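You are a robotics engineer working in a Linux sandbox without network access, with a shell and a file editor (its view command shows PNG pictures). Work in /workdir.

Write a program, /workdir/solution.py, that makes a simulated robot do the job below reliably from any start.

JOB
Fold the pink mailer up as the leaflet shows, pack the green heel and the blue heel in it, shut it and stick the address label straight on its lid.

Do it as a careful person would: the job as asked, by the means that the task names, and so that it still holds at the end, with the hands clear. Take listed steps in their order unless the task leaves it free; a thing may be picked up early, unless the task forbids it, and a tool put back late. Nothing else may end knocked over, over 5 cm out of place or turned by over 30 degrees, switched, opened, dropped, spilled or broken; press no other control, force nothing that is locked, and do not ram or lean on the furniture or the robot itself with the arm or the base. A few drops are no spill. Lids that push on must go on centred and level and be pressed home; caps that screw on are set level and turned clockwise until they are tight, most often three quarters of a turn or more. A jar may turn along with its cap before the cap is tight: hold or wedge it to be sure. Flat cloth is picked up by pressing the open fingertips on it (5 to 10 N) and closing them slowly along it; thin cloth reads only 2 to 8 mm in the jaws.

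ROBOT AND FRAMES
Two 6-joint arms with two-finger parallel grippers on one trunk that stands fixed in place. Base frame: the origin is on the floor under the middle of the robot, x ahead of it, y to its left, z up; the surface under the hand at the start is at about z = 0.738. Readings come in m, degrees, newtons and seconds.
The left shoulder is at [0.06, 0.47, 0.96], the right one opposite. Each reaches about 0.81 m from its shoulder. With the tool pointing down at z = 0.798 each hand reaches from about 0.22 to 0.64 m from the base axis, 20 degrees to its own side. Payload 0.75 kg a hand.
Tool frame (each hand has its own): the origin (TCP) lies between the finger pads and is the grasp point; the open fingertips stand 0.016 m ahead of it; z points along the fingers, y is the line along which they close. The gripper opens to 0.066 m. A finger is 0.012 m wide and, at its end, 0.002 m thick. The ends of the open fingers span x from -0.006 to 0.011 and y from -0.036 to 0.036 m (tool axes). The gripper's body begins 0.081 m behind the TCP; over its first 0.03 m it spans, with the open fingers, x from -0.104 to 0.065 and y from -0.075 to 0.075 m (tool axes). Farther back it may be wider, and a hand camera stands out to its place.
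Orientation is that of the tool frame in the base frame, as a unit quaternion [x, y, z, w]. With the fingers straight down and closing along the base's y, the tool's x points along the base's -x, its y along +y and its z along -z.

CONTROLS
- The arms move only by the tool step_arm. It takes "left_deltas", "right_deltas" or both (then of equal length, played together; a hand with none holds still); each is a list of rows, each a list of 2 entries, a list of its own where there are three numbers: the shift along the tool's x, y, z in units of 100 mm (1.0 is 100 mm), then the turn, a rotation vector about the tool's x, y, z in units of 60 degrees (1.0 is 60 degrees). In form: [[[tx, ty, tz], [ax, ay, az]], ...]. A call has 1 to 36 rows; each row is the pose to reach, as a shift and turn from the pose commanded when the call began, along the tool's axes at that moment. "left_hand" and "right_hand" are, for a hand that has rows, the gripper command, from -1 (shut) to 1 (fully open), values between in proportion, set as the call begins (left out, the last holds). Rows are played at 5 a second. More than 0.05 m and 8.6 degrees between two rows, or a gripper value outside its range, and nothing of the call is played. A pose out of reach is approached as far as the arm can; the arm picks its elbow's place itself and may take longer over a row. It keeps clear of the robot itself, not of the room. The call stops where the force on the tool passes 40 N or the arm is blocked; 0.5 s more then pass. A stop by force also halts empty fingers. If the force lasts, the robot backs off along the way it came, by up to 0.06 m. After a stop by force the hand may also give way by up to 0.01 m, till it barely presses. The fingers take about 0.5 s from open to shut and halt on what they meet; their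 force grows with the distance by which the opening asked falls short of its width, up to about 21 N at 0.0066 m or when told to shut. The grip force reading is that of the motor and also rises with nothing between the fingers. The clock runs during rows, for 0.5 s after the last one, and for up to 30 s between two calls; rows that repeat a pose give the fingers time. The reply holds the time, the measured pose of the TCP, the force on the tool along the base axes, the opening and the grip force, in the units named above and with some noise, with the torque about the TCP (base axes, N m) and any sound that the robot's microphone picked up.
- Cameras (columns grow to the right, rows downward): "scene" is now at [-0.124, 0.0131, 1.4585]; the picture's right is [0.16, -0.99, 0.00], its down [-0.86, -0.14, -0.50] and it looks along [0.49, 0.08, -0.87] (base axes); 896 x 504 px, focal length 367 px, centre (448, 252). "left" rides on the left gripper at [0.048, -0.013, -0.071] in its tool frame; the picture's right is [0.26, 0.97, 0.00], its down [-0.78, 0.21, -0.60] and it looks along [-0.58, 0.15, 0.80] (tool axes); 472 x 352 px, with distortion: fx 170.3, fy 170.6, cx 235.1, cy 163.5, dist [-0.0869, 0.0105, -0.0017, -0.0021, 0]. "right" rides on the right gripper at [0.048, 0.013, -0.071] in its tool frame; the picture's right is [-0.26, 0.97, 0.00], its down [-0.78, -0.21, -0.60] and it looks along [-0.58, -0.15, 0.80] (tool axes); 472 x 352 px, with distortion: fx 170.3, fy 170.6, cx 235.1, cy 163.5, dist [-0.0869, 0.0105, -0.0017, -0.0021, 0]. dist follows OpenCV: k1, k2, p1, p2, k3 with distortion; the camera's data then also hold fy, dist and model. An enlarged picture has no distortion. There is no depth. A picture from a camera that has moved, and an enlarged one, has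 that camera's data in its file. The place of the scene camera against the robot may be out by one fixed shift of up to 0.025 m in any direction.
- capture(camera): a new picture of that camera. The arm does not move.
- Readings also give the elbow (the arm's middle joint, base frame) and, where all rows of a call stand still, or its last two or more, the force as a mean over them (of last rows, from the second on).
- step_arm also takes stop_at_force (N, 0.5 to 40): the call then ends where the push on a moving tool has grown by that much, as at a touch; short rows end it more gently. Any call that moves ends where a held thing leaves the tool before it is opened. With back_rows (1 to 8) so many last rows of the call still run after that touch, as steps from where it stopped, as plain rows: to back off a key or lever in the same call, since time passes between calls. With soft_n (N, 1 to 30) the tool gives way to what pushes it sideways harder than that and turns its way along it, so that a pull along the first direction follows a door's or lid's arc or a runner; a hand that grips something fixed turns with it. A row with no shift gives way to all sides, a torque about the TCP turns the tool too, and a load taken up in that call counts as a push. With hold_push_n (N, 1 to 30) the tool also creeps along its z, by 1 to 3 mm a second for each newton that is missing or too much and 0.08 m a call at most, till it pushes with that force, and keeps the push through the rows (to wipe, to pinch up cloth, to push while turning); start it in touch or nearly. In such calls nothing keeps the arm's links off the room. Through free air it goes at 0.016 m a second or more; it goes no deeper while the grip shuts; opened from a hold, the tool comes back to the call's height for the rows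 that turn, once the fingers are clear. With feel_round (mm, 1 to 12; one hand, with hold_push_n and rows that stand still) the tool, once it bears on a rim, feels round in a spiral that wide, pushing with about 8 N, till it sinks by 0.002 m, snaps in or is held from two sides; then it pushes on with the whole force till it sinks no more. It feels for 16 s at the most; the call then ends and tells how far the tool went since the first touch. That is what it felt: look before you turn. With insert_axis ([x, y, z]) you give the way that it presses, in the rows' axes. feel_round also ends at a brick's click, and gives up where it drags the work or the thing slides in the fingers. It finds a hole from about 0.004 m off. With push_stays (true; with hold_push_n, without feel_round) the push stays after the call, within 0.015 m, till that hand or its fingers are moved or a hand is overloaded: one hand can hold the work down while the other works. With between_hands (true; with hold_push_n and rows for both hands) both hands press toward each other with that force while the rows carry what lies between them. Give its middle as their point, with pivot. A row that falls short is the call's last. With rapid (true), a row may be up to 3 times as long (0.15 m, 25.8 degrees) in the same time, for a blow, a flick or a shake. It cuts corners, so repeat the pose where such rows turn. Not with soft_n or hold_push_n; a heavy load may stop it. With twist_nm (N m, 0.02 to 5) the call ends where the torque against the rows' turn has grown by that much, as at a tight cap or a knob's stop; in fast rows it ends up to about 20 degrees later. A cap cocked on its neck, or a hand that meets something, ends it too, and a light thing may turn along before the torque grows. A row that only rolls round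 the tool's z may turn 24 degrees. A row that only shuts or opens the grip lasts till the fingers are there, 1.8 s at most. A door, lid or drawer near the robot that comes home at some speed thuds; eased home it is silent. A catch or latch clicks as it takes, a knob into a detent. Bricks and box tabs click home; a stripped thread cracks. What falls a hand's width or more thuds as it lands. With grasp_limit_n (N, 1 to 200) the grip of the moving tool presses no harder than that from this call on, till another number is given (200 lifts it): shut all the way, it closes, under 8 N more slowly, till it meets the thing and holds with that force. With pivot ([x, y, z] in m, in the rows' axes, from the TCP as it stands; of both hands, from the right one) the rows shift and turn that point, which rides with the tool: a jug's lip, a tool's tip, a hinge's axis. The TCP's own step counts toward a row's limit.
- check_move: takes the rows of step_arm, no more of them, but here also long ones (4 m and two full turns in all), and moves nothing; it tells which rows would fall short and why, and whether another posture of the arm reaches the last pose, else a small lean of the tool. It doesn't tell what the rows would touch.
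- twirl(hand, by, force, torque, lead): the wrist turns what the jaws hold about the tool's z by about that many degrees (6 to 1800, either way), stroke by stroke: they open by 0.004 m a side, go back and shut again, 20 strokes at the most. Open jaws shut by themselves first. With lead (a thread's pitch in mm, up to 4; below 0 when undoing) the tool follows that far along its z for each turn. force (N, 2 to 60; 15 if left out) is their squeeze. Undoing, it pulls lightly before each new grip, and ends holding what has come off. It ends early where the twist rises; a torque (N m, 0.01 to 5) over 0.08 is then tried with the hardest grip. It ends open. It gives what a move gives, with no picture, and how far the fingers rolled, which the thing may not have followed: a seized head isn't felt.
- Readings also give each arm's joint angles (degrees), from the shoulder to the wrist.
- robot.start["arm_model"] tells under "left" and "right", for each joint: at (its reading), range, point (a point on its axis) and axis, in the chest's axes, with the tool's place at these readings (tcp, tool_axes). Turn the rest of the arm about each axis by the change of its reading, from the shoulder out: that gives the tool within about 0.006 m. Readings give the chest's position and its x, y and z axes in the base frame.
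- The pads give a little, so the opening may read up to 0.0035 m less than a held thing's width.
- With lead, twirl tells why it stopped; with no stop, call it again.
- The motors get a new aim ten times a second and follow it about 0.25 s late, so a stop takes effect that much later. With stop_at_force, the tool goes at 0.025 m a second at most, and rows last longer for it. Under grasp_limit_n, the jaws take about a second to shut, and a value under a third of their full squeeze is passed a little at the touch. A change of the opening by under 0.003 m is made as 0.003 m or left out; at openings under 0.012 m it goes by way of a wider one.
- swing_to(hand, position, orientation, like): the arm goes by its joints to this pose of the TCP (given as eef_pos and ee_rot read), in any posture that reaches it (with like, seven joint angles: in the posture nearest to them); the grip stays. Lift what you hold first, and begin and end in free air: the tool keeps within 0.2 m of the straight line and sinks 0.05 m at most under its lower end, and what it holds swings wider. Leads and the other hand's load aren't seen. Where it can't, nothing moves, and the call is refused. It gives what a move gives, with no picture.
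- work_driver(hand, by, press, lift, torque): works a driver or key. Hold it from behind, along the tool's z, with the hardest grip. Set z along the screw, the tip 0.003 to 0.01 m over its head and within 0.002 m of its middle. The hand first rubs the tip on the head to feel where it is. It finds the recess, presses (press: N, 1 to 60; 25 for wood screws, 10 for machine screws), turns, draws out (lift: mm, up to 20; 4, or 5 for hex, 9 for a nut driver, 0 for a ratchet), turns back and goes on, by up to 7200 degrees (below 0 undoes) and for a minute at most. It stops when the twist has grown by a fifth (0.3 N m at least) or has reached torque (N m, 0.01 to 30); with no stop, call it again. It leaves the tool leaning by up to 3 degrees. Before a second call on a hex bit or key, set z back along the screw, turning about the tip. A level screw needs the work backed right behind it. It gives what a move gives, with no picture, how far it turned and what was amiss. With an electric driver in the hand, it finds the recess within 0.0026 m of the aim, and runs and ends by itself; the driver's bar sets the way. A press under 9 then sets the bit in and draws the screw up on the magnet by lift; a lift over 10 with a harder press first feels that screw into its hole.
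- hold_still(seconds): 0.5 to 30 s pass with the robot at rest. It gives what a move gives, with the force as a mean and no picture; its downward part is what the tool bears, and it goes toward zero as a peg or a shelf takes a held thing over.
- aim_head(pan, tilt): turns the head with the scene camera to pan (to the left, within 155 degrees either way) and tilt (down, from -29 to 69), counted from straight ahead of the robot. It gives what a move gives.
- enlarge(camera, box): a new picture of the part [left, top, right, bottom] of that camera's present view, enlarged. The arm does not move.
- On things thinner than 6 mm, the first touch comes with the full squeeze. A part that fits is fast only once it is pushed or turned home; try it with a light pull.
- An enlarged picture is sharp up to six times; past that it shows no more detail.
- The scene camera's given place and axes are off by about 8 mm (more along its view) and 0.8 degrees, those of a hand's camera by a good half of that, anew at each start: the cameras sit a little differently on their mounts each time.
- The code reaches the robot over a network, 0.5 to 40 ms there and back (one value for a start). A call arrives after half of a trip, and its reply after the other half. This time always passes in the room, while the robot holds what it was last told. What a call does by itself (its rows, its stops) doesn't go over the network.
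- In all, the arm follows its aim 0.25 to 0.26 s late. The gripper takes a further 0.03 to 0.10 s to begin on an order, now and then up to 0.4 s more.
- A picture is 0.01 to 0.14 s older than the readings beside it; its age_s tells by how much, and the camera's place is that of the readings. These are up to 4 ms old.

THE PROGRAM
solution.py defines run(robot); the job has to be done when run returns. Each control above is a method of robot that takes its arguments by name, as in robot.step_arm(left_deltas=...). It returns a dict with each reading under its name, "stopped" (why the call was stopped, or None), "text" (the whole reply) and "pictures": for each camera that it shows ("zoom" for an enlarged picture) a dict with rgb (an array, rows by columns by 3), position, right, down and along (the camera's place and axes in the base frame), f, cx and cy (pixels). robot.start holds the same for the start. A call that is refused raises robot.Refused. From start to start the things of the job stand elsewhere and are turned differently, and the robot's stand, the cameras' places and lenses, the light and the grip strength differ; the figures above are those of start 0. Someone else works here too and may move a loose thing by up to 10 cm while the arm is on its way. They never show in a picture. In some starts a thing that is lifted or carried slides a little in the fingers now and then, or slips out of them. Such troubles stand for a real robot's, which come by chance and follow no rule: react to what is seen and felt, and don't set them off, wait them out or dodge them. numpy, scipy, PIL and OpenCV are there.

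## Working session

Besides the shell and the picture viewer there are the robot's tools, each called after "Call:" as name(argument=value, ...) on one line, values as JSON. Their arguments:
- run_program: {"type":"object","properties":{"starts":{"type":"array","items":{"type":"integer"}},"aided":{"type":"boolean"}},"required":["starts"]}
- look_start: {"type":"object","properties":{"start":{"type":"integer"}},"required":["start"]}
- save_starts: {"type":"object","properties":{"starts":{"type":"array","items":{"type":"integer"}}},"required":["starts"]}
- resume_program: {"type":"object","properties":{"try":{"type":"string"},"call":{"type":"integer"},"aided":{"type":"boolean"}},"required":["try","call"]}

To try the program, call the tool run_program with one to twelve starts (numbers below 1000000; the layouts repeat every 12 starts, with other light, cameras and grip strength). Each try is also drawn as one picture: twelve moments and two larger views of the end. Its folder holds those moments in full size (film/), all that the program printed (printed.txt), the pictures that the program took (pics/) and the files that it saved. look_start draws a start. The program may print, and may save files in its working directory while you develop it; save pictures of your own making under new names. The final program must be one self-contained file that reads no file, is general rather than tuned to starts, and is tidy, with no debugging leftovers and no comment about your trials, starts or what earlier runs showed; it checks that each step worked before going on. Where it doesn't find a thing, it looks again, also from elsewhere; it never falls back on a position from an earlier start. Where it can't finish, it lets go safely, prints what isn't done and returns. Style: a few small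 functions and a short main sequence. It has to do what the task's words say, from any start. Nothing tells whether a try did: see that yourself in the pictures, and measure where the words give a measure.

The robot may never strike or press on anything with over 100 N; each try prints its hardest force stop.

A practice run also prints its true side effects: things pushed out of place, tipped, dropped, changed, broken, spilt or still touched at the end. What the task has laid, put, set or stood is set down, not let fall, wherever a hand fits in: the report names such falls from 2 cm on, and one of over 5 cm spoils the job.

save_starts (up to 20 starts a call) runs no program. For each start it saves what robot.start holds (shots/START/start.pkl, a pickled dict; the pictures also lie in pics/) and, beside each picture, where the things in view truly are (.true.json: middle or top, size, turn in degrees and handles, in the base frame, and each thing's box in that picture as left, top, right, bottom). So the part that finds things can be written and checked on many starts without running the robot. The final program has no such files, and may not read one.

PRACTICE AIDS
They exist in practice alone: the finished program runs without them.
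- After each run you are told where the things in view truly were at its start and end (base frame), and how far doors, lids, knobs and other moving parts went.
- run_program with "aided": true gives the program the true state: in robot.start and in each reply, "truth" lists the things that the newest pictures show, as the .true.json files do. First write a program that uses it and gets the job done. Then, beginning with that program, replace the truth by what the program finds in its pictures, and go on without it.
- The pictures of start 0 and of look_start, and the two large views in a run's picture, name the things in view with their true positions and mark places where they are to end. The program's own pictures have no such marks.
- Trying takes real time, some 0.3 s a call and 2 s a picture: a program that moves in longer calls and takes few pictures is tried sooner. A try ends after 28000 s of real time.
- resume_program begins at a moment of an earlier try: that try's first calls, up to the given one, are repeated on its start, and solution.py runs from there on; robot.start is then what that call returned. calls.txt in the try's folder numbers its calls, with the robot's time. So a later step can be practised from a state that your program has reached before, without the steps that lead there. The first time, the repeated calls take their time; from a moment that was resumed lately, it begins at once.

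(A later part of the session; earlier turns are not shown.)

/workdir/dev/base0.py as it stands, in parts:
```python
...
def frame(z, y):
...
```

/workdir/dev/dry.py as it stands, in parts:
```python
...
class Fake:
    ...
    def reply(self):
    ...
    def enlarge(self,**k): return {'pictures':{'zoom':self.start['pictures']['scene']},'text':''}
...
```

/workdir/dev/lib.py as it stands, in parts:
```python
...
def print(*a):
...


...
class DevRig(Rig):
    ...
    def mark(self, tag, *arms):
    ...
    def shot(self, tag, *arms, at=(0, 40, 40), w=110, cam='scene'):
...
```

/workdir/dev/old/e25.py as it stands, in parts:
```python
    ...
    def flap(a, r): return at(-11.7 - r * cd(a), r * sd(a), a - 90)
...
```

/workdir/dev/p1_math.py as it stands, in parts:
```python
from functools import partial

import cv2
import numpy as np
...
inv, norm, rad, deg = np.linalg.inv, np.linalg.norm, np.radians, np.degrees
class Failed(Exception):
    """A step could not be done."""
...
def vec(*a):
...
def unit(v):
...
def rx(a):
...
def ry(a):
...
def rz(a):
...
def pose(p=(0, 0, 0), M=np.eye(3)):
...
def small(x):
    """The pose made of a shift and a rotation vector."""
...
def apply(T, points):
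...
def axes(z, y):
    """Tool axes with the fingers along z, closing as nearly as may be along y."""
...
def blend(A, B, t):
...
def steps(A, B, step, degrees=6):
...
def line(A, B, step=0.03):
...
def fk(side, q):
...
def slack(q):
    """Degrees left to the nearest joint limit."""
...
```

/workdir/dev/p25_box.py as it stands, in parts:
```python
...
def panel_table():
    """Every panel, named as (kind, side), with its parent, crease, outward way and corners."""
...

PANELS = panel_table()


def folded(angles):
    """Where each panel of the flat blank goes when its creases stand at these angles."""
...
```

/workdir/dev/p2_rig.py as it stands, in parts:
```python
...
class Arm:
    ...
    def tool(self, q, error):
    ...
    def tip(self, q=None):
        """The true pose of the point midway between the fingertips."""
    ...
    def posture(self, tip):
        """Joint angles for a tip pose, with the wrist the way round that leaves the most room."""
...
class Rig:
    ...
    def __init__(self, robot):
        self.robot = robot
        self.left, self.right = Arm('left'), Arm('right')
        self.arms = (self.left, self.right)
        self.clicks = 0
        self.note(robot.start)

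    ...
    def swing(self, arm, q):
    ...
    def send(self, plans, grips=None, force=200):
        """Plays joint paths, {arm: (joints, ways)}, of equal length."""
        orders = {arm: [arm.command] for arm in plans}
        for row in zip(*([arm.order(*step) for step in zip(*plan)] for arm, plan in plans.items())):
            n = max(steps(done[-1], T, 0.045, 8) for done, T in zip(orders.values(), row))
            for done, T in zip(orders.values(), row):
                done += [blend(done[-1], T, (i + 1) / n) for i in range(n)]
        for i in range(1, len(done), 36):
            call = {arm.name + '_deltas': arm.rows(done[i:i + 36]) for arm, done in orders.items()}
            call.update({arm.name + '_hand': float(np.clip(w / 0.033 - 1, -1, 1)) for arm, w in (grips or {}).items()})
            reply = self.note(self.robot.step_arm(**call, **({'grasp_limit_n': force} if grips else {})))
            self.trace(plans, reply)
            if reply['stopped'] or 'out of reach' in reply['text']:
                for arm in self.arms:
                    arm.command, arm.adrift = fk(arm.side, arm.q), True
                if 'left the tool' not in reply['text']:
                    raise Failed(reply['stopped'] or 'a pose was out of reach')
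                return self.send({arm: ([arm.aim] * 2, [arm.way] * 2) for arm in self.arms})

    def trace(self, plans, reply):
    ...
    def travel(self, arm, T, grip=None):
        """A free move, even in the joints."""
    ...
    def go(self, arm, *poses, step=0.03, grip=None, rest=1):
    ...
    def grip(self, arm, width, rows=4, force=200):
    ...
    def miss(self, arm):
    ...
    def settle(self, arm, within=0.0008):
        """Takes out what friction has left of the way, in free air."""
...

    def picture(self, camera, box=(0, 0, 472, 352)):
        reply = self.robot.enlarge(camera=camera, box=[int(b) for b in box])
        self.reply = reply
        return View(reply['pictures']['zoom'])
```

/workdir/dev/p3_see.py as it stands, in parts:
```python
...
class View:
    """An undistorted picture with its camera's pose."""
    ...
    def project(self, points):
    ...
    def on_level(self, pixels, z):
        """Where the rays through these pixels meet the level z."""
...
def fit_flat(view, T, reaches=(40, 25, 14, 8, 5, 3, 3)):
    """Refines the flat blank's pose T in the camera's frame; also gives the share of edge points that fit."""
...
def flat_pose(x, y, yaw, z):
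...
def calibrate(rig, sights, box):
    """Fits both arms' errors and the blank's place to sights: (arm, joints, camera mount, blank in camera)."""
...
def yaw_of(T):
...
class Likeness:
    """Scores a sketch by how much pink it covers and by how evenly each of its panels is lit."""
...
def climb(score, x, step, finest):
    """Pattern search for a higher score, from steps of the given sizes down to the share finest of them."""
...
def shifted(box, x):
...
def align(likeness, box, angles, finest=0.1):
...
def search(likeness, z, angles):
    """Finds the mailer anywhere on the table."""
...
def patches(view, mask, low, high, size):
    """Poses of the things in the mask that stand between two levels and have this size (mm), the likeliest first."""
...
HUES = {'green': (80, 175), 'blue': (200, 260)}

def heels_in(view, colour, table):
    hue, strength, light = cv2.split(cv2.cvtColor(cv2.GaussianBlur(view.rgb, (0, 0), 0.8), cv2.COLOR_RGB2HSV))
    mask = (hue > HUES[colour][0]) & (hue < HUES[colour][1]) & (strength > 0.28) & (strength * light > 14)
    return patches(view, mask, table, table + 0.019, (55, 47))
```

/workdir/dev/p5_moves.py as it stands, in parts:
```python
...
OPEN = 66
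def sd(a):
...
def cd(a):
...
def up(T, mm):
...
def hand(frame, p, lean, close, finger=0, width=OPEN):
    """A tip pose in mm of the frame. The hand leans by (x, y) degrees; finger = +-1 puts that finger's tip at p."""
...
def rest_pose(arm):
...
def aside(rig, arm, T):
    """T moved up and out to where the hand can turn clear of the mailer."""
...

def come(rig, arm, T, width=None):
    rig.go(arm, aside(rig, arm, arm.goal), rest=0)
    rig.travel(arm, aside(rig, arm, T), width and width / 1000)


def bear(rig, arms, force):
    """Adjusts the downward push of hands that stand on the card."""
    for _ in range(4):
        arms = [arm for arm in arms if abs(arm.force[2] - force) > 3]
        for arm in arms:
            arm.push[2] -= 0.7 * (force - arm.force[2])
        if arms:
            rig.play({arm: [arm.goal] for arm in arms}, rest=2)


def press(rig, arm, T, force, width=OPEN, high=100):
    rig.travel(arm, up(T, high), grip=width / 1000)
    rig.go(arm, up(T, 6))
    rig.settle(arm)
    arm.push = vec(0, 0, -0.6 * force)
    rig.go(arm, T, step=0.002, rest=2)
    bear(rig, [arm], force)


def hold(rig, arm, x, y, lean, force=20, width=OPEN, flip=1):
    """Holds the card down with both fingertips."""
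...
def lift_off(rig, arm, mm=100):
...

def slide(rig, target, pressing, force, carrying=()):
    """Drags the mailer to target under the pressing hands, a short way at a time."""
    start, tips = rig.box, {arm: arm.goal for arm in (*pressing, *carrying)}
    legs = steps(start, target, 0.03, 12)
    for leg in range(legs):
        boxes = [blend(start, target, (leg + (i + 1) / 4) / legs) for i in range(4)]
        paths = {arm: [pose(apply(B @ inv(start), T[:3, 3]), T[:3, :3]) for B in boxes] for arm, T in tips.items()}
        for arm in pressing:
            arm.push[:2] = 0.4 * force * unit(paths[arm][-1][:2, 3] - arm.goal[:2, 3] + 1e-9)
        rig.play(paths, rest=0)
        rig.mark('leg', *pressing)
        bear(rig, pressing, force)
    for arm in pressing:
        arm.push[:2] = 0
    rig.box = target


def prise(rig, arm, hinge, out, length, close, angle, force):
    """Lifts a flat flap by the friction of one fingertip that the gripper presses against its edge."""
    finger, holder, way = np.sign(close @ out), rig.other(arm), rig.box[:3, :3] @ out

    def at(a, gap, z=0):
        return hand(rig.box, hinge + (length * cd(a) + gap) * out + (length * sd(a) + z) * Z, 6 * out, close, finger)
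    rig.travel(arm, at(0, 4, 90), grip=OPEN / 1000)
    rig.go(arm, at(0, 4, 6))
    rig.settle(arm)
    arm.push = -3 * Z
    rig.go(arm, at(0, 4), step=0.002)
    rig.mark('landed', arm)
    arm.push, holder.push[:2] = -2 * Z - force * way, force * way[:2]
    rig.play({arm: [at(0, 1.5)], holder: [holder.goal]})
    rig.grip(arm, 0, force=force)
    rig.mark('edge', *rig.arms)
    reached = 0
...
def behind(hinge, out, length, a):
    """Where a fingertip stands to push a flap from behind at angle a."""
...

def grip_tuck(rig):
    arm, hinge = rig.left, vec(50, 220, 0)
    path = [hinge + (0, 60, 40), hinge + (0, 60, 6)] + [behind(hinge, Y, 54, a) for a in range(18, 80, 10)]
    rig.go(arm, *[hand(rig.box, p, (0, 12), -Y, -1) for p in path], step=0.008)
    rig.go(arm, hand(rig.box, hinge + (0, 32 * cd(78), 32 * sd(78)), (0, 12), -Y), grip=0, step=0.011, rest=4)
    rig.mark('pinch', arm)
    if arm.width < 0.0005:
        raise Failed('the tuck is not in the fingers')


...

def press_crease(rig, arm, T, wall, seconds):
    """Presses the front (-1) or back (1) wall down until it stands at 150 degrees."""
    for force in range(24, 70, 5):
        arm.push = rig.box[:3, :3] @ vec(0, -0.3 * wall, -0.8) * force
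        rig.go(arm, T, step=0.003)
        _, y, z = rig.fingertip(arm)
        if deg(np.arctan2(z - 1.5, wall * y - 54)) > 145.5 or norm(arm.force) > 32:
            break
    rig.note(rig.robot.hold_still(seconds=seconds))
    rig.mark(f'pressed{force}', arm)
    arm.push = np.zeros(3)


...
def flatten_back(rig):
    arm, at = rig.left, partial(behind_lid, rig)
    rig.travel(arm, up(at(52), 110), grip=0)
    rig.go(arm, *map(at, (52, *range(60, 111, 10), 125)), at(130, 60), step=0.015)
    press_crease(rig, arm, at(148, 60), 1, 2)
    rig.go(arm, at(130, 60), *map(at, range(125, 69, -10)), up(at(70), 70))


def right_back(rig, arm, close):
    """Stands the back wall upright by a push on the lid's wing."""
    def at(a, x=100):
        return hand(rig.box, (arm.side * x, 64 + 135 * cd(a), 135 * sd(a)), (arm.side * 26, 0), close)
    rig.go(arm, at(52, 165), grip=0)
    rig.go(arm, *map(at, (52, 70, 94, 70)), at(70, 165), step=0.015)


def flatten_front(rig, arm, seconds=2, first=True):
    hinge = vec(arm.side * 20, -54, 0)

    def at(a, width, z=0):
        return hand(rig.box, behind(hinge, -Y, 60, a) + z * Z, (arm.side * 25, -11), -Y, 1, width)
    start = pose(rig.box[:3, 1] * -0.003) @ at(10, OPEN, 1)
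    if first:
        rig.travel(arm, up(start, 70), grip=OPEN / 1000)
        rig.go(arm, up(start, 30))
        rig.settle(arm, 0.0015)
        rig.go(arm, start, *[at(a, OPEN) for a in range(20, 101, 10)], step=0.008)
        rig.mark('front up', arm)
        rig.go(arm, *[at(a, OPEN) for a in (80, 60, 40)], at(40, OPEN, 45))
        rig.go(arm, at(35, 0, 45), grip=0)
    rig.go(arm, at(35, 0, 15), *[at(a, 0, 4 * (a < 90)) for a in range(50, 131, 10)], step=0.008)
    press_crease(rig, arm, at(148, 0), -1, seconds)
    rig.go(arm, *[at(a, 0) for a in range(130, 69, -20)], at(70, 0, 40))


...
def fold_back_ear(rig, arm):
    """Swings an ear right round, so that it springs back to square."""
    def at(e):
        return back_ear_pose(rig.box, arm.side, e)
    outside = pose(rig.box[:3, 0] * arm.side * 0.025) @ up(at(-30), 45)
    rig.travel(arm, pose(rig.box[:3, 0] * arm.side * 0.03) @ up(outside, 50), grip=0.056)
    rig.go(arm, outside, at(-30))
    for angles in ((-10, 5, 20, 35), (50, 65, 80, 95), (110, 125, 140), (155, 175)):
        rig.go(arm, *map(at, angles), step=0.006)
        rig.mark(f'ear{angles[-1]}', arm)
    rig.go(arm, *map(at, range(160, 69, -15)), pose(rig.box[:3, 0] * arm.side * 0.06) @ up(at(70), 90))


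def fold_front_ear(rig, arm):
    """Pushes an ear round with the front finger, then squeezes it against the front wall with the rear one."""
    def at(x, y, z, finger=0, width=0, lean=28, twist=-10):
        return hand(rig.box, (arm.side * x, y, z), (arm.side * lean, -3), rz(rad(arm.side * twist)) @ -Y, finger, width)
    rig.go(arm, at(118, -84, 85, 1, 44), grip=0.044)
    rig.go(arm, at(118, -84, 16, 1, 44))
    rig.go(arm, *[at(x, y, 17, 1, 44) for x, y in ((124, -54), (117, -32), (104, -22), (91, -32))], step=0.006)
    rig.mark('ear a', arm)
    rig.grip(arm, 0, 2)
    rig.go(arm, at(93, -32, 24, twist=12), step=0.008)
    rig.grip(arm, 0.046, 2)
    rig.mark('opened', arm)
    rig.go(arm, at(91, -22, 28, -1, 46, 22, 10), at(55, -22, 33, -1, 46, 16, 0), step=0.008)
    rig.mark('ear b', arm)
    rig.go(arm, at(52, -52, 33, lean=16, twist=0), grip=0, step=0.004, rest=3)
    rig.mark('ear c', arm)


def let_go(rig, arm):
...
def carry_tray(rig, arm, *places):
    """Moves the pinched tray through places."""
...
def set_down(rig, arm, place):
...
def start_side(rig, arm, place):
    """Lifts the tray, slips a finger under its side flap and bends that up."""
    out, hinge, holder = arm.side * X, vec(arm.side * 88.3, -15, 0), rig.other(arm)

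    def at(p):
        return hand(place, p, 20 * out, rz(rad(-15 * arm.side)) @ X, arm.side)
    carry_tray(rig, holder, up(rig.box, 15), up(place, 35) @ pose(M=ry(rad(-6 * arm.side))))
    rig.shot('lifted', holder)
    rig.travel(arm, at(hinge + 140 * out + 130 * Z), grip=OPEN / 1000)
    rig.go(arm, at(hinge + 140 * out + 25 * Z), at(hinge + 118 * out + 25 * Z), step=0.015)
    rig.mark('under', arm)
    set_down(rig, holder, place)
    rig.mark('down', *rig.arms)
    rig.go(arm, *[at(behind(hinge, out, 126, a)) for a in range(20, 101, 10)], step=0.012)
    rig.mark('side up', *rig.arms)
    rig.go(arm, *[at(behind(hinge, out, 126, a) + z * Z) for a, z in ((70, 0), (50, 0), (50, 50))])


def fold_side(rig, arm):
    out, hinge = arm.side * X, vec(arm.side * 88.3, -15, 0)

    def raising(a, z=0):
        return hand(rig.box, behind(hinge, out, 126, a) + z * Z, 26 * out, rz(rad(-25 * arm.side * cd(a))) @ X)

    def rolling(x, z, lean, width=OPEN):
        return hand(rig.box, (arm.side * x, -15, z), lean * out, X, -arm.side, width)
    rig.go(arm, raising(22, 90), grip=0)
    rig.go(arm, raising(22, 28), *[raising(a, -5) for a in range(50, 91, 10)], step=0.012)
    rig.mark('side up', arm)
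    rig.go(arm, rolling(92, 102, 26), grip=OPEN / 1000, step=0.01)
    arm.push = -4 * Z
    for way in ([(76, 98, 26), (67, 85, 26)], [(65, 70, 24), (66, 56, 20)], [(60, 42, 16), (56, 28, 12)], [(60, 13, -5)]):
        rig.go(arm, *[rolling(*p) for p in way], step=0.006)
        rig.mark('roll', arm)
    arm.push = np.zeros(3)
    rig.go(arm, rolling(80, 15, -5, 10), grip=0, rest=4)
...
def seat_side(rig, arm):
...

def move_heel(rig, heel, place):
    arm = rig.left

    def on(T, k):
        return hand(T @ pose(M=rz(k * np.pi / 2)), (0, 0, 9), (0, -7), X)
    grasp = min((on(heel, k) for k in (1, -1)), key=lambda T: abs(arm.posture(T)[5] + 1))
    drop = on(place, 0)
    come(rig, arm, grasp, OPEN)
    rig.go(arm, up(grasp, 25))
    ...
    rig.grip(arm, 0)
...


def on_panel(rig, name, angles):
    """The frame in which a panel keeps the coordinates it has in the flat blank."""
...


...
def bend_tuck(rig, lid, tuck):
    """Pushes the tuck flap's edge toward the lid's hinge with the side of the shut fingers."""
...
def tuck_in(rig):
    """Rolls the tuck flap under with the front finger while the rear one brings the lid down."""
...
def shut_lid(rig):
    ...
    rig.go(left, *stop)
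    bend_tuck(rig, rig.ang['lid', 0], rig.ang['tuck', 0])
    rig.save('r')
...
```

```bash
cd /workdir/dev && python3 - <<'E'
s=open('p2_rig.py').read()
a=s.index("    def picture(")
s=s[:a]+'''    def picture(self, camera, box):
        self.reply = self.robot.enlarge(camera=camera, box=[int(b) for b in box])
        return View(self.reply['pictures']['zoom'])

    def scene(self, points):
        """An enlarged scene picture that takes in these points."""
        pixels = np.clip(self.eye.project(points), 0, self.eye.rgb.shape[1::-1])
        view = self.picture('scene', (*pixels.min(0), *pixels.max(0)))
        view.camera = self.eye.camera
        return view

    def from_hand(self, arm):
        view = self.picture(arm.name, (0, 0, *self.sizes[arm.name]))
        view.mount = inv(fk(arm.side, arm.q)) @ view.camera
        view.camera = arm.tool(arm.q, arm.error) @ small(arm.error[12:]) @ view.mount
        return view
'''
s=s.replace("""        self.clicks = 0
""","""        self.sizes = {name: picture['rgb'].shape[1::-1] for name, picture in robot.start.get('pictures', {}).items()}
        self.clicks, self.angles, self.eye, self.box = 0, {}, None, None
""")
s=s.replace("""                if 'left the tool' not in reply['text']:
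                    raise Failed(reply['stopped'] or 'a pose was out of reach')
                return self.send({arm: ([arm.aim] * 2, [arm.way] * 2) for arm in self.arms})
""","""                if 'left the tool' in reply['text'] and all(norm(self.miss(arm)) < 0.03 for arm in plans):
                    return self.send({arm: ([arm.aim] * 2, [arm.way] * 2) for arm in self.arms})
                self.halt()
                raise Failed(reply['stopped'] or 'a pose was out of reach')

    def halt(self):
        \"\"\"Gives up the moves that were under way.\"\"\"
        for arm in self.arms:
            arm.command, arm.aim, arm.goal, arm.adrift = fk(arm.side, arm.q), arm.q, arm.tip(), True
            arm.push, arm.offset = np.zeros(3), np.zeros(3)
""")
open('p2_rig.py','w').write(s)

s=open('p25_box.py').read()
s=s.replace("PANELS = panel_table()\n","PANELS = panel_table()\nFRONT, BACK, LID, TUCK = (('front', 0), ('back', 0), ('lid', 0), ('tuck', 0))\n")
open('p25_box.py','w').write(s)

s=open('p3_see.py').read()
s+='''

def labels_in(view, z):
    white = cv2.GaussianBlur(view.rgb, (0, 0), 0.8).min(2)
    for share in (0.72, 0.85, 0.93, 0.6):
        for T in patches(view, white > share * np.percentile(white, 99.5), z, z + 1e-4, (85, 70)):
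            yield T @ pose(M=rz(np.pi * (T[0, 1] < 0)))


def track(view, box, angles, doubtful):
    """Fits the mailer's place and creases to a picture. Doubtful creases are tried at every angle."""
    likeness, names, expected = Likeness(view), list(angles), vec(*angles.values())

    def score(x):
        return likeness(shifted(box, x), dict(zip(names, x[3:]))) - 1e-4 * likeness.area * abs(x[3:] - expected).sum()
    box, x = align(likeness, box, angles, 0.2)[1], np.r_[0, 0, 0, expected]
    for _ in range(2):
        for k in (3 + names.index(name) for name in doubtful):
            x = max((np.r_[x[:k], a, x[k + 1:]] for a in (x[k], *range(-16, 125, 8))), key=score)
        x, _ = climb(score, x, np.r_[2, 2, 1, np.full(len(names), 6)], 0.2)
    score(x)
    return shifted(box, x), dict(zip(names, x[3:])), likeness.cover
'''
open('p3_see.py','w').write(s)

s=open('p5_moves.py').read()
a=s.index("def come("); b=s.index("def bear(")
s=s[:a]+'''def come(rig, arm, T, width=None):
    """Turns the hand, beside the mailer, the way that T has it."""
    rig.go(arm, aside(rig, arm, arm.goal), rest=0)
    rig.travel(arm, aside(rig, arm, T), None if width is None else width / 1000)


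def leave(rig, arm):
    """Lets go, draws the fingers back and takes the hand aside."""
    arm.push, arm.offset = np.zeros(3), np.zeros(3)
    if norm(aside(rig, arm, arm.goal) - arm.goal) > 0.02:
        if arm.squeeze > 3 and arm.width > 0.0005:
            rig.grip(arm, arm.width + 0.016)
        back = arm.goal @ pose((0, 0, -0.04))
        high = up(back, max(0, 110 - 1000 * (back - rig.box)[2, 3]))
        rig.go(arm, arm.goal, blend(arm.goal, back, 0.25), back, high, aside(rig, arm, high))


'''+s[b:]
s=s.replace('''    rig.travel(arm, up(T, high), grip=width / 1000)
    rig.go(arm, up(T, 6))
''','''    come(rig, arm, T, width)
    rig.go(arm, up(T, high), up(T, 6))
''')
a=s.index("def slide("); b=s.index("def prise(")
s=s[:a]+'''def slide(rig, target, spot, lean=0):
    """Drags the mailer to target under the left fingertips, a short way at a time."""
    arm, start, force = rig.left, rig.box, 16
    press(rig, arm, hand(start, spot, (0, lean), X), force, high=70)
    legs = steps(start, target, 0.03, 10)
    for leg in range(legs):
        T = hand(blend(start, target, (leg + 1) / legs), spot, (0, lean), X)
        arm.push[:2] = 0.4 * force * unit(T[:2, 3] - arm.goal[:2, 3] + 1e-9)
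        rig.go(arm, T, step=0.008, rest=0)
        rig.mark('leg', arm)
        bear(rig, [arm], force)
    rig.box = target


'''+s[b:]
s=s.replace('''    rig.travel(arm, at(0, 4, 90), grip=OPEN / 1000)
    rig.go(arm, at(0, 4, 6))
''','''    come(rig, arm, at(0, 4), OPEN)
    rig.go(arm, at(0, 4, 90), at(0, 4, 6))
''')
s=s.replace('''    rig.travel(arm, up(at(52), 110), grip=0)
    rig.go(arm, *map(at, (52, *range(60, 111, 10), 125)), at(130, 60), step=0.015)
''','''    first = int(min(rig.angles[BACK] - 9, 70))
    come(rig, arm, up(at(52), 125), 0)
    rig.go(arm, up(at(52), 125))
    rig.go(arm, *map(at, (*range(first, 111, 10), 125)), at(130, 60), step=0.015)
''')
s=s.replace("def right_back(rig, arm, close):","def right_back(rig, arm):").replace("(arm.side * 26, 0), close)\n    rig.go(arm, at(52, 165), grip=0)","(arm.side * 26, 0), X)\n    come(rig, arm, at(52, 165), 0)\n    rig.go(arm, at(52, 165))")
s=s.replace("def flatten_front(rig, arm, seconds=2, first=True):\n    hinge = vec(arm.side * 20, -54, 0)","def flatten_front(rig):\n    arm, hinge = rig.right, vec(20, -54, 0)")
s=s.replace('''    if first:
        rig.travel(arm, up(start, 70), grip=OPEN / 1000)
        rig.go(arm, up(start, 30))
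''','''    come(rig, arm, start, OPEN)
    rig.go(arm, up(start, 90))
    if rig.angles[FRONT] < 40:
        rig.go(arm, up(start, 30))
''').replace('''        rig.go(arm, at(35, 0, 45), grip=0)
''','''    rig.go(arm, at(35, 0, 45), grip=0)
''').replace("at(148, 0), -1, seconds)","at(148, 0), -1, 2)")
s=s.replace('''    rig.travel(arm, pose(rig.box[:3, 0] * arm.side * 0.03) @ up(outside, 50), grip=0.056)
    rig.go(arm, outside, at(-30))
''','''    come(rig, arm, outside, 56)
    rig.go(arm, outside, at(-30))
''')
s=s.replace("    rig.go(arm, at(118, -84, 85, 1, 44), grip=0.044)\n    rig.go(arm, at(118, -84, 16, 1, 44))","    come(rig, arm, at(118, -84, 85, 1, 44), 44)\n    rig.go(arm, at(118, -84, 85, 1, 44), at(118, -84, 16, 1, 44))")
s=s.replace("    rig.shot('lifted', holder)\n","    rig.mark('lifted', holder)\n")
s=s.replace('''    rig.go(arm, raising(22, 90), grip=0)
    rig.go(arm, raising(22, 28)''','''    come(rig, arm, raising(22, 90), 0)
    rig.go(arm, raising(22, 90), raising(22, 28)''')
a=s.index("def move_heel("); b=s.index("def on_panel(")
s=s[:a]+s[b:]
a=s.index("    bend_tuck(rig, rig.ang")
s=s[:a]+'''    bend_tuck(rig, rig.angles[LID], rig.angles[TUCK])
    tuck_in(rig)
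    rig.mark('free', right)
    rig.go(right, hand(rig.box, (6, -30, 125), (25, 0), Y), grip=0)
    rig.go(right, up(right.goal, -45), step=0.008)
    right.push = -16 * Z
    rig.go(right, up(right.goal, -15), step=0.004, rest=3)
    rig.mark('shut', right)
    lift_off(rig, right)
    rig.go(left, *stop[::-1], aside(rig, left, stop[0]))
'''
s=s.replace("1e-6)","0)")
open('p5_moves.py','w').write(s)
E
cat > p55_look.py <<'E'


# ---------------------------------------------------------------- looking

def region(frame, xs, ys, zs):
    return apply(frame, np.array([(x, y, z) for x in xs for y in ys for z in zs]) / 1000)


TABLE = region(np.eye(4), (200, 620), (-300, 620), (738, 820))


def viewpoints(arm, box, rng):
    """Varied poses, each in easy reach from the last, from which the hand's camera sees the blank."""
    for _ in range(5000):
        z = rz(rng.uniform(-np.pi, np.pi)) @ ry(rad(rng.uniform(0, 55))) @ -Z
        M = axes(z, Y) @ rz(rng.uniform(-2.5, 2.5))
        p = apply(box, vec(0, 0.05, 0) + rng.uniform(-0.06, 0.06, 3) * (1, 1, 0)) - M @ vec(-0.3, 0, 0.95) * rng.uniform(0.11, 0.2)
        body = p - 0.13 * z
        if p[2] - box[2, 3] > (0.1 if body[1] > 0.08 else 0.15) and 0.28 < min(p[0], body[0]) and max(p[0], body[0]) < 0.47:
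            postures = map(arm.posture, line(arm.goal, pose(p, M))[::-1])
            if all(slack(q) > 8 and q[4] > 0.3 and abs(q[3]) < 1.6 for q in postures):
                yield pose(p, M)


def sight_blank(rig, arm, rng):
    """Measures the blank from nine places with a hand's camera."""
    sights, guess = [], rig.box
    for _, T in zip(range(16), viewpoints(arm, rig.box, rng)):
        rig.go(arm, T, rest=2)
        view = rig.from_hand(arm)
        for shift in sorted(product((0, -30, 30), repeat=2), key=norm):
            seen, share = fit_flat(view, inv(view.camera) @ shifted(guess, (*shift, 0)))
            if share > 0.8:
                sights.append((arm, arm.q, view.mount, seen))
                guess = flat_pose(*(view.camera @ seen)[:2, 3], yaw_of(guess), guess[2, 3])
                break
        rig.mark(f'sight {share:.2f} {shift}')
        if len(sights) == 9:
            break
    rig.go(arm, up(arm.goal, 40))
    rig.travel(arm, rest_pose(arm))
    if len(sights) < 6:
        raise Failed(f'the {arm.name} camera does not find the blank')
    return sights


def find_blank(rig, z):
    """The flat blank's pose in the scene camera's frame."""
    rig.box = search(Likeness(rig.scene(TABLE)), z, {})
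    view = rig.scene(region(rig.box, (-220, 220), (-120, 280), (0,)))
    seen, share = fit_flat(view, inv(view.camera) @ rig.box)
    rig.mark(f'blank {share:.2f}')
    if share < 0.5:
        raise Failed('the blank is not in sight')
    return seen


def survey(rig, rng):
    """Calibrates both arms and the scene camera against the flat blank."""
    for arm in rig.arms:
        rig.swing(arm, arm.posture(rest_pose(arm)))
    rig.robot.aim_head(pan=10, tilt=55)
    rig.eye = View(rig.robot.capture(camera='scene')['pictures']['scene'])
    before = find_blank(rig, TABLE[0, 2])
    box, scatter = calibrate(rig, [sight for arm in rig.arms for sight in sight_blank(rig, arm, rng)], rig.box)
    after = find_blank(rig, TABLE[0, 2])
    rig.box, rig.eye.camera = box, box @ inv(after)
    rig.mark(f'scatter {scatter:.2f} z {box[2, 3]:.4f} moved {norm((after - before)[:3, 3]):.4f}')
    if scatter > 1.2 or norm((after - before)[:2, 3]) > 0.002:
        raise Failed('the views of the blank disagree')


def look(rig, expected=()):
    """Brings the mailer's place and creases up to date; expected are the angles that a step should have left."""
    rig.angles.update(expected)
    view = rig.scene(region(rig.box, (-225, 225), (-125, 280), (0,)) if ('inner', -1) not in rig.angles else
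                     region(rig.box, (-140, 140), (-80, 190), (0,)))
    box, angles, cover = rig.track(view, rig.box, rig.angles, expected)
    if cover < 0.3:
        view = rig.scene(TABLE)
        box, angles, cover = rig.track(view, search(Likeness(view), box[2, 3], rig.angles), rig.angles, rig.angles)
    rig.box, rig.angles = box, angles


def seek(rig, arm, what, find):
    """Looks for a thing with the scene camera, then from several places with a hand's camera."""
    for x, y in ((0, 0), (300, 400), (420, 300), (330, 150)):
        if x:
            rig.travel(arm, hand(np.eye(4), (x, -arm.side * y, 1030), (0, 0), Y), OPEN / 1000)
        for view in (rig.scene(TABLE), rig.from_hand(arm)) if x else (rig.scene(TABLE),):
            for T in find(view):
                return T
    raise Failed(f'{what} is not in sight')
E
cat > p6_job.py <<'E'


# ---------------------------------------------------------------- folding

def station(rig, x, y):
    return flat_pose(x, y, -np.pi / 2, rig.box[2, 3])


def near(A, B, mm=8, degrees=4):
    return norm((A - B)[:2, 3]) < mm / 1000 and abs(yaw_of(inv(A) @ B)) < rad(degrees)


def lift_tuck(rig):
    hold(rig, rig.right, 45, 128, 36, 28)
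    prise(rig, rig.left, vec(40, 220, 0), Y, 54, -Y, 45, 12)


def crack_walls(rig):
    """With the tuck flap as a handle, bends the back wall up, then tips the floor up against the front wall."""
    left, right = rig.arms
    if rig.angles.get(BACK, 0) < 35:
        hold(rig, right, 141, 18, 30, 24)
        grip_tuck(rig)
        carry_tuck(rig, [(0, 5, 73), (0, 15, 66), (0, 30, 55), (0, 45, 42), (0, 62, 30), (0, 75, 20), (0, 90, 10), (0, 105, 0),
                         (0, 120, -10), (0, 134, -20), (0, 110, 5), (0, 90, 20), (0, 75, 30), (0, 64, 33)])
        leave(rig, right)
    else:
        T = tuck_pose(rig, 0, rig.angles[BACK], 15)
        come(rig, left, T @ pose((0, 0, -0.07)), OPEN)
        rig.go(left, T @ pose((0, 0, -0.07)), T)
        pinch(rig, left)
    rig.box = station(rig, 0.368, 0.18)
    carry_tuck(rig, [(0, 60, 33)])
    look(rig, {BACK: 56})
    hold(rig, right, 60, -76, 28, 26, 24)
    carry_tuck(rig, [(10, 62, 30), (20, 62, 25), (35, 62, 15), (54, 62, 5), (35, 62, 15), (20, 62, 25)])
    lift_off(rig, right, 50)
    carry_tuck(rig, [(10, 62, 30), (0, 62, 35)])
    rig.grip(left, OPEN / 1000)
    rig.go(left, up(left.goal, 50))


def hold_side(rig, arm):
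    hold(rig, arm, arm.side * 168, 0, 18, 30)


def raise_back(rig):
    hold_side(rig, rig.right)
    flatten_back(rig)


def turn_back_ear(rig, arm):
    hold_side(rig, rig.other(arm))
    if rig.angles[BACK] < 82:
        right_back(rig, arm)
    fold_back_ear(rig, arm)


def raise_front(rig):
    hold_side(rig, rig.left)
    flatten_front(rig)


def turn_front_ear(rig, arm):
    hold_side(rig, rig.other(arm))
    fold_front_ear(rig, arm)
    let_go(rig, arm)


def grip_tray(rig, arm):
    """The left hand takes the front wall, the right one the finished right wall."""
    T = hand(rig.box, (-40, -52, 33), (-16, -3), -Y) if arm is rig.left else hand(rig.box, (85, -15, 14), (0, 0), X)
    come(rig, arm, T, 36)
    rig.go(arm, up(T, 70))
    rig.go(arm, T, step=0.015)
    pinch(rig, arm)


def shut_side(rig, arm):
    holder, place = rig.other(arm), station(rig, 0.35, 0.12)
    grip_tray(rig, holder)
    if rig.angles.get(('outer', arm.side), 0) < 20:
        start_side(rig, arm, station(rig, 0.36, 0.19) if arm is rig.right else place)
    if rig.box is not place:
        carry_tray(rig, holder, up(rig.box, 12))
        set_down(rig, holder, place)
    if arm is rig.right:
        right_back(rig, arm)
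    rig.go(arm, aside(rig, arm, arm.goal))
    look(rig, {('outer', arm.side): 35, BACK: 88})
    fold_side(rig, arm)
    seat_side(rig, arm)
    leave(rig, arm)


# ---------------------------------------------------------------- heels

PARKING = [(0.36, 0.5), (0.46, 0.5), (0.5, 0.41), (0.28, 0.51)]


def find_heel(rig, colour):
    return seek(rig, rig.left, f'the {colour} heel', partial(heels_in, colour=colour, table=rig.box[2, 3]))


def heel_grasp(arm, heel):
    """The handiest grasp, across the heel's width if the gripper then clears the robot, the leaflet and the wall."""
    def cost(T):
        rail, block = apply(T, np.array([(0, -0.08, -0.1), (0, 0.08, -0.1)])), apply(T, vec(-0.11, 0, -0.12))
        x, y, _ = np.vstack([rail, block]).max(0)
        cramped = max(0, 0.2 - rail[:, 0].min()) + max(0, x - 0.58) + max(0, y - 0.6)
        return 200 * cramped + 3 * abs(T[:3, 1] @ heel[:3, 0]) + abs(arm.posture(T)[5] + 1)
    return min((hand(heel @ pose(M=rz(k * np.pi / 2)), (0, 0, 7), (0, -7), X) for k in range(4)), key=cost)


def take_heel(rig, colour):
    arm, heel = rig.left, find_heel(rig, colour)
    for _ in range(4):
        rig.travel(arm, up(heel_grasp(arm, heel), 110), OPEN / 1000)
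        rig.go(arm, up(arm.goal, -65), rest=2)
        seen = heels_in(rig.from_hand(arm), colour, rig.box[2, 3])
        rig.mark(f'heel seen {[np.round((T - heel)[:2, 3] * 1000) for T in seen]}')
        if seen and near(seen[0], heel, 12, 360):
            break
        rig.travel(arm, rest_pose(arm))
        heel = find_heel(rig, colour)
    grasp = heel_grasp(arm, seen[0] if seen else heel)
    rig.travel(arm, up(grasp, 25))
    rig.settle(arm, 0.0015)
    rig.go(arm, grasp, step=0.008)
    pinch(rig, arm, 40)
    rig.go(arm, up(grasp, 30), step=0.01)


def put_heel(rig, T):
    """Lowers the heel until it rests on something, and lets it go."""
    arm = rig.left
    for height in (22, 13, 6, 0):
        rig.go(arm, up(T, height), step=0.01 if height > 20 else 0.004)
        if rig.miss(arm)[2] > 0.004:
            break
    rig.mark('placed', arm)
    rig.grip(arm, arm.width + 0.009)
    rig.go(arm, up(T, 40), step=0.015)


def in_the_way(rig, colour):
    x, y, _ = find_heel(rig, colour)[:3, 3]
    return not (y > 0.47 or (y > 0.38 and x > 0.48))


def park_heel(rig, colour):
    other = [T for name in HUES if name != colour for T in heels_in(rig.scene(TABLE), name, rig.box[2, 3])]
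    spot = next(p for p in PARKING if all(norm(T[:2, 3] - p) > 0.085 for T in other))
    take_heel(rig, colour)
    T = heel_grasp(rig.left, flat_pose(*spot, 0, rig.box[2, 3]))
    rig.travel(rig.left, up(T, 40))
    put_heel(rig, T)
    rig.travel(rig.left, rest_pose(rig.left))


def pack_heel(rig, colour, x):
    arm = rig.left
    take_heel(rig, colour)
    T = hand(rig.box, (x, -5, 10), (0, -7), X)
    over = pose(-0.008 * rig.box[:3, 1]) @ up(T, 80)
    outside = pose(aside(rig, arm, over)[:3, 3] - 0.06 * Z, rz(rad(25)) @ over[:3, :3])
    rig.travel(arm, up(outside, -45))
    rig.go(arm, outside, over, up(T, 40))
    put_heel(rig, T)
    rig.go(arm, over, outside)
    rig.travel(arm, rest_pose(arm))


def packed(rig, colour):
    view = rig.scene(region(rig.box, (-100, 100), (-60, 60), (0, 60)))
    points = view.on_level(np.argwhere(coloured(view, colour))[:, ::-1], rig.box[2, 3] + 0.022)
    inside = (abs(apply(inv(rig.box), points)[:, :2]) < (0.079, 0.052)).all(1).sum()
    return inside * (norm((view.camera - rig.box)[:3, 3]) * 1000 / view.f) ** 2 > 400


# ---------------------------------------------------------------- the label

def corner(label, bend, back=0):
    """The pinch on the label's near right corner, bent up by so many degrees."""
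    M = axes(vec(-sd(35), cd(35), 0), -Z)
    return label @ pose((0, -0.0117, 0), rx(rad(-bend))) @ pose((vec(30, -10, 0) - back * M[:, 2]) / 1000, M)


def label_place(rig):
    return rig.box @ pose((0.012, 0, 0.0625), rx(rad(2)))


def peel_label(rig):
    arm, find = rig.right, partial(labels_in, z=rig.box[2, 3] + 0.0755)
    rig.travel(arm, rest_pose(arm))
    for _ in range(3):
        label = seek(rig, arm, 'the label', find)
        rig.travel(arm, up(corner(label, 30, 30), 90), 0.024)
        rig.go(arm, up(corner(label, 30, 30), 12), rest=2)
        seen = next(find(rig.from_hand(arm)), None)
        rig.mark(f'label seen {seen is not None and np.round((seen - label)[:2, 3] * 1000)}')
        if seen is not None and near(seen, label, 5):
            break
        rig.travel(arm, rest_pose(arm))
    rig.go(arm, corner(label, 30, 30))
    rig.settle(arm, 0.001)
    rig.go(arm, up(corner(label, 30), -2), step=0.006)
    rig.settle(arm, 0.001)
    rig.go(arm, corner(label, 30), grip=0, rest=3)
    for x, z in ((-2, 8), (-5, 18), (-5, 70)):
        rig.go(arm, corner(label @ pose((x / 1000, 0, z / 1000)), 30), step=0.005)
        rig.mark('peel', arm)
        if rig.miss(arm)[2] < -0.012:
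            rig.go(arm, corner(label, 30), corner(label, 30, 40), grip=0.024, step=0.004)
            raise Failed('the label does not peel')


def dab(rig, arm, x, y, width):
    T = hand(label_place(rig), (x, y, 3), (35 * arm.side, 0), Y)
    arm.push = np.zeros(3)
    rig.go(arm, up(arm.goal, 10), up(T, 14), up(T, 6), grip=width / 1000, step=0.012, rest=0)
    arm.push = -8 * Z
    rig.go(arm, T, step=0.003, rest=3)
    rig.mark('dab', arm)


def label_on_lid(rig, height=0):
    place = label_place(rig)
    found = labels_in(rig.scene(region(place, (-90, 80), (-55, 55), (0, 10))), place[2, 3] + height / 1000)
    return next((T for T in found if near(T, place, 25, 30)), None)


def stick_label(rig):
    left, right = rig.arms
    peel_label(rig)

    def held(place, tilt, height=0):
        return corner(up(place, height) @ pose((0, 0.035, 0), rx(rad(-tilt))) @ pose((0, -0.035, 0)), 34 - tilt)
    place = up(label_place(rig), 2)
    rig.go(right, held(place, 34, 60), held(place, 34, 20))
    rig.go(right, *[held(place, tilt) for tilt in (34, 18, 4)], step=0.005)
    rig.settle(right)
    seen = label_on_lid(rig, 6)
    rig.mark(f'laid {seen is not None and (np.round((seen - place)[:2, 3] * 1000), deg(yaw_of(inv(place) @ seen)))}', right)
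    if seen is not None and not near(seen, place, 5, 3):
        rig.go(right, flat_pose(*place[:2, 3], yaw_of(place), seen[2, 3]) @ inv(seen) @ right.goal, step=0.004)
    come(rig, left, hand(place, (0, 0, 0), (-35, 0), Y), 24)
    rig.go(left, hand(place, (-30, 12, 40), (-35, 0), Y))
    for x, y, width in ((-8, 12, 24), (-28, 0, 46), (-28, 0, 0), (0, 12, 24)):
        dab(rig, left, x, y, width)
    rig.go(right, right.goal @ pose((0, -0.004, 0)), grip=0.008, rest=3)
    rig.go(right, right.goal @ pose((0, 0, -0.035)), step=0.003)
    leave(rig, right)
    for x, y, width in ((28, 12, 24), (0, -23, 10), (28, -23, 10)):
        dab(rig, left, x, y, width)


# ---------------------------------------------------------------- the job

def attempt(rig, what, step, done=None, expected=(), spare=18, tries=3):
    """Runs a step until a look shows it done: by default, till the expected creases are within spare degrees."""
    for _ in range(tries):
        try:
            step(rig)
        except (Failed, rig.robot.Refused) as trouble:
            print(f'{what}: {trouble}')
            rig.halt()
        for arm in rig.arms:
            leave(rig, arm)
        look(rig, expected)
        if done() if done else all(rig.angles[name] > angle - spare for name, angle in expected.items()):
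            return rig.passed(what)
    raise Failed(what)


def bring(rig, x, y, spot):
    place = station(rig, x, y)
    if not near(rig.box, place):
        attempt(rig, 'placing the mailer', partial(slide, target=place, spot=spot), lambda: near(rig.box, place), tries=4)


def prepare(rig):
    survey(rig, np.random.default_rng(1))
    rig.passed('survey')


def clear_table(rig):
    for colour in HUES:
        if in_the_way(rig, colour):
            attempt(rig, f'moving the {colour} heel aside', partial(park_heel, colour=colour), lambda: not in_the_way(rig, colour))
    look(rig)
    bring(rig, 0.245, 0.13, (0, 80, 3.5))


def job(rig):
    yield prepare,
    yield clear_table,
    yield attempt, 'lifting the tuck flap', lift_tuck, None, {TUCK: 19}, 7
    yield attempt, 'creasing the walls', crack_walls, None, {FRONT: 18, BACK: 55}, 8
    yield attempt, 'the back wall', raise_back, None, {BACK: 87, ('back ear', -1): -12, ('back ear', 1): -12}, 14
    for arm in rig.arms:
        yield attempt, f'the {arm.name} back ear', partial(turn_back_ear, arm=arm), None, {('back ear', arm.side): 80, BACK: 70}
    yield attempt, 'the front wall', raise_front, None, {FRONT: 82, ('front ear', -1): -8, ('front ear', 1): -8}, 12
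    for arm in rig.arms[::-1]:
        yield attempt, f'the {arm.name} front ear', partial(turn_front_ear, arm=arm), None, {('front ear', arm.side): 90}, 25
    for arm in rig.arms[::-1]:
        yield attempt, f'the {arm.name} side', partial(shut_side, arm=arm), None, {(kind, arm.side): 90 for kind in ('outer', 'top', 'inner')}
    for colour, x in zip(HUES, (28, -28)):
        yield attempt, f'packing the {colour} heel', partial(pack_heel, colour=colour, x=x), partial(packed, rig, colour)
    yield attempt, "the lid's wings", tuck_wings, None, {LID: 46, TUCK: 15, ('wing', -1): 85, ('wing', 1): 85}
    yield attempt, 'shutting the lid', shut_lid, None, {LID: 91, TUCK: 89}, 8
    yield bring, 0.4, 0.09, (0, 0, 62.5)
    yield attempt, 'the label', stick_label, lambda: label_on_lid(rig) is not None
E
python3 - <<'E'
import re
s=open('/workdir/dev/p5_moves.py').read()
a=s.index("def grip_tuck("); b=s.index("def press_crease(")
s=s[:a]+'''def pinch(rig, arm, least=0.5):
    rig.grip(arm, 0)
    rig.mark('pinch', arm)
    if arm.width < least / 1000:
        raise Failed(f'the {arm.name} fingers came up empty')


def grip_tuck(rig):
    arm, hinge = rig.left, vec(50, 220, 0)
    path = [hinge + (0, 60, 40), hinge + (0, 60, 6)] + [behind(hinge, Y, 54, a) for a in range(18, 80, 10)]
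    path = [hand(rig.box, p, (0, 12), -Y, -1) for p in path]
    come(rig, arm, path[0], OPEN)
    rig.go(arm, up(path[0], 30))
    rig.go(arm, *path, step=0.008)
    rig.go(arm, hand(rig.box, hinge + (0, 32 * cd(78), 32 * sd(78)), (0, 12), -Y), grip=0, step=0.011)
    pinch(rig, arm)


def tuck_pose(rig, floor, back, tuck):
    """The pinch on the tuck flap at these angles of the floor (about its front crease), the back wall and the flap."""
    places = folded({FRONT: floor, BACK: back, TUCK: tuck})
    p = apply(inv(places[FRONT]), apply(places[TUCK], vec(50, 252, 1.5)) + places[BACK][:3, 1])
    return hand(rig.box, p, (0, 90 - floor - back - tuck), -Y)


def carry_tuck(rig, stages):
    rig.go(rig.left, *[tuck_pose(rig, *stage) for stage in stages], step=0.012)
    rig.mark('carry', rig.left)


'''+s[b:]
open('/workdir/dev/p5_moves.py','w').write(s)
s=open('/workdir/dev/p3_see.py').read()
s=s.replace('''def heels_in(view, colour, table):
''','''def coloured(view, colour):
''').replace('''    mask = (hue > HUES[colour][0])''','''    return (hue > HUES[colour][0])''').replace('''    return patches(view, mask, table, table + 0.019, (55, 47))''','''

def heels_in(view, colour, table):
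    return patches(view, coloured(view, colour), table, table + 0.019, (55, 47))''')
open('/workdir/dev/p3_see.py','w').write(s)
s=open('/workdir/dev/p1_math.py').read()
s=s.replace("from functools import partial\n","from functools import partial\nfrom itertools import product\n")
open('/workdir/dev/p1_math.py','w').write(s)
E
```

```text
(no output)
```

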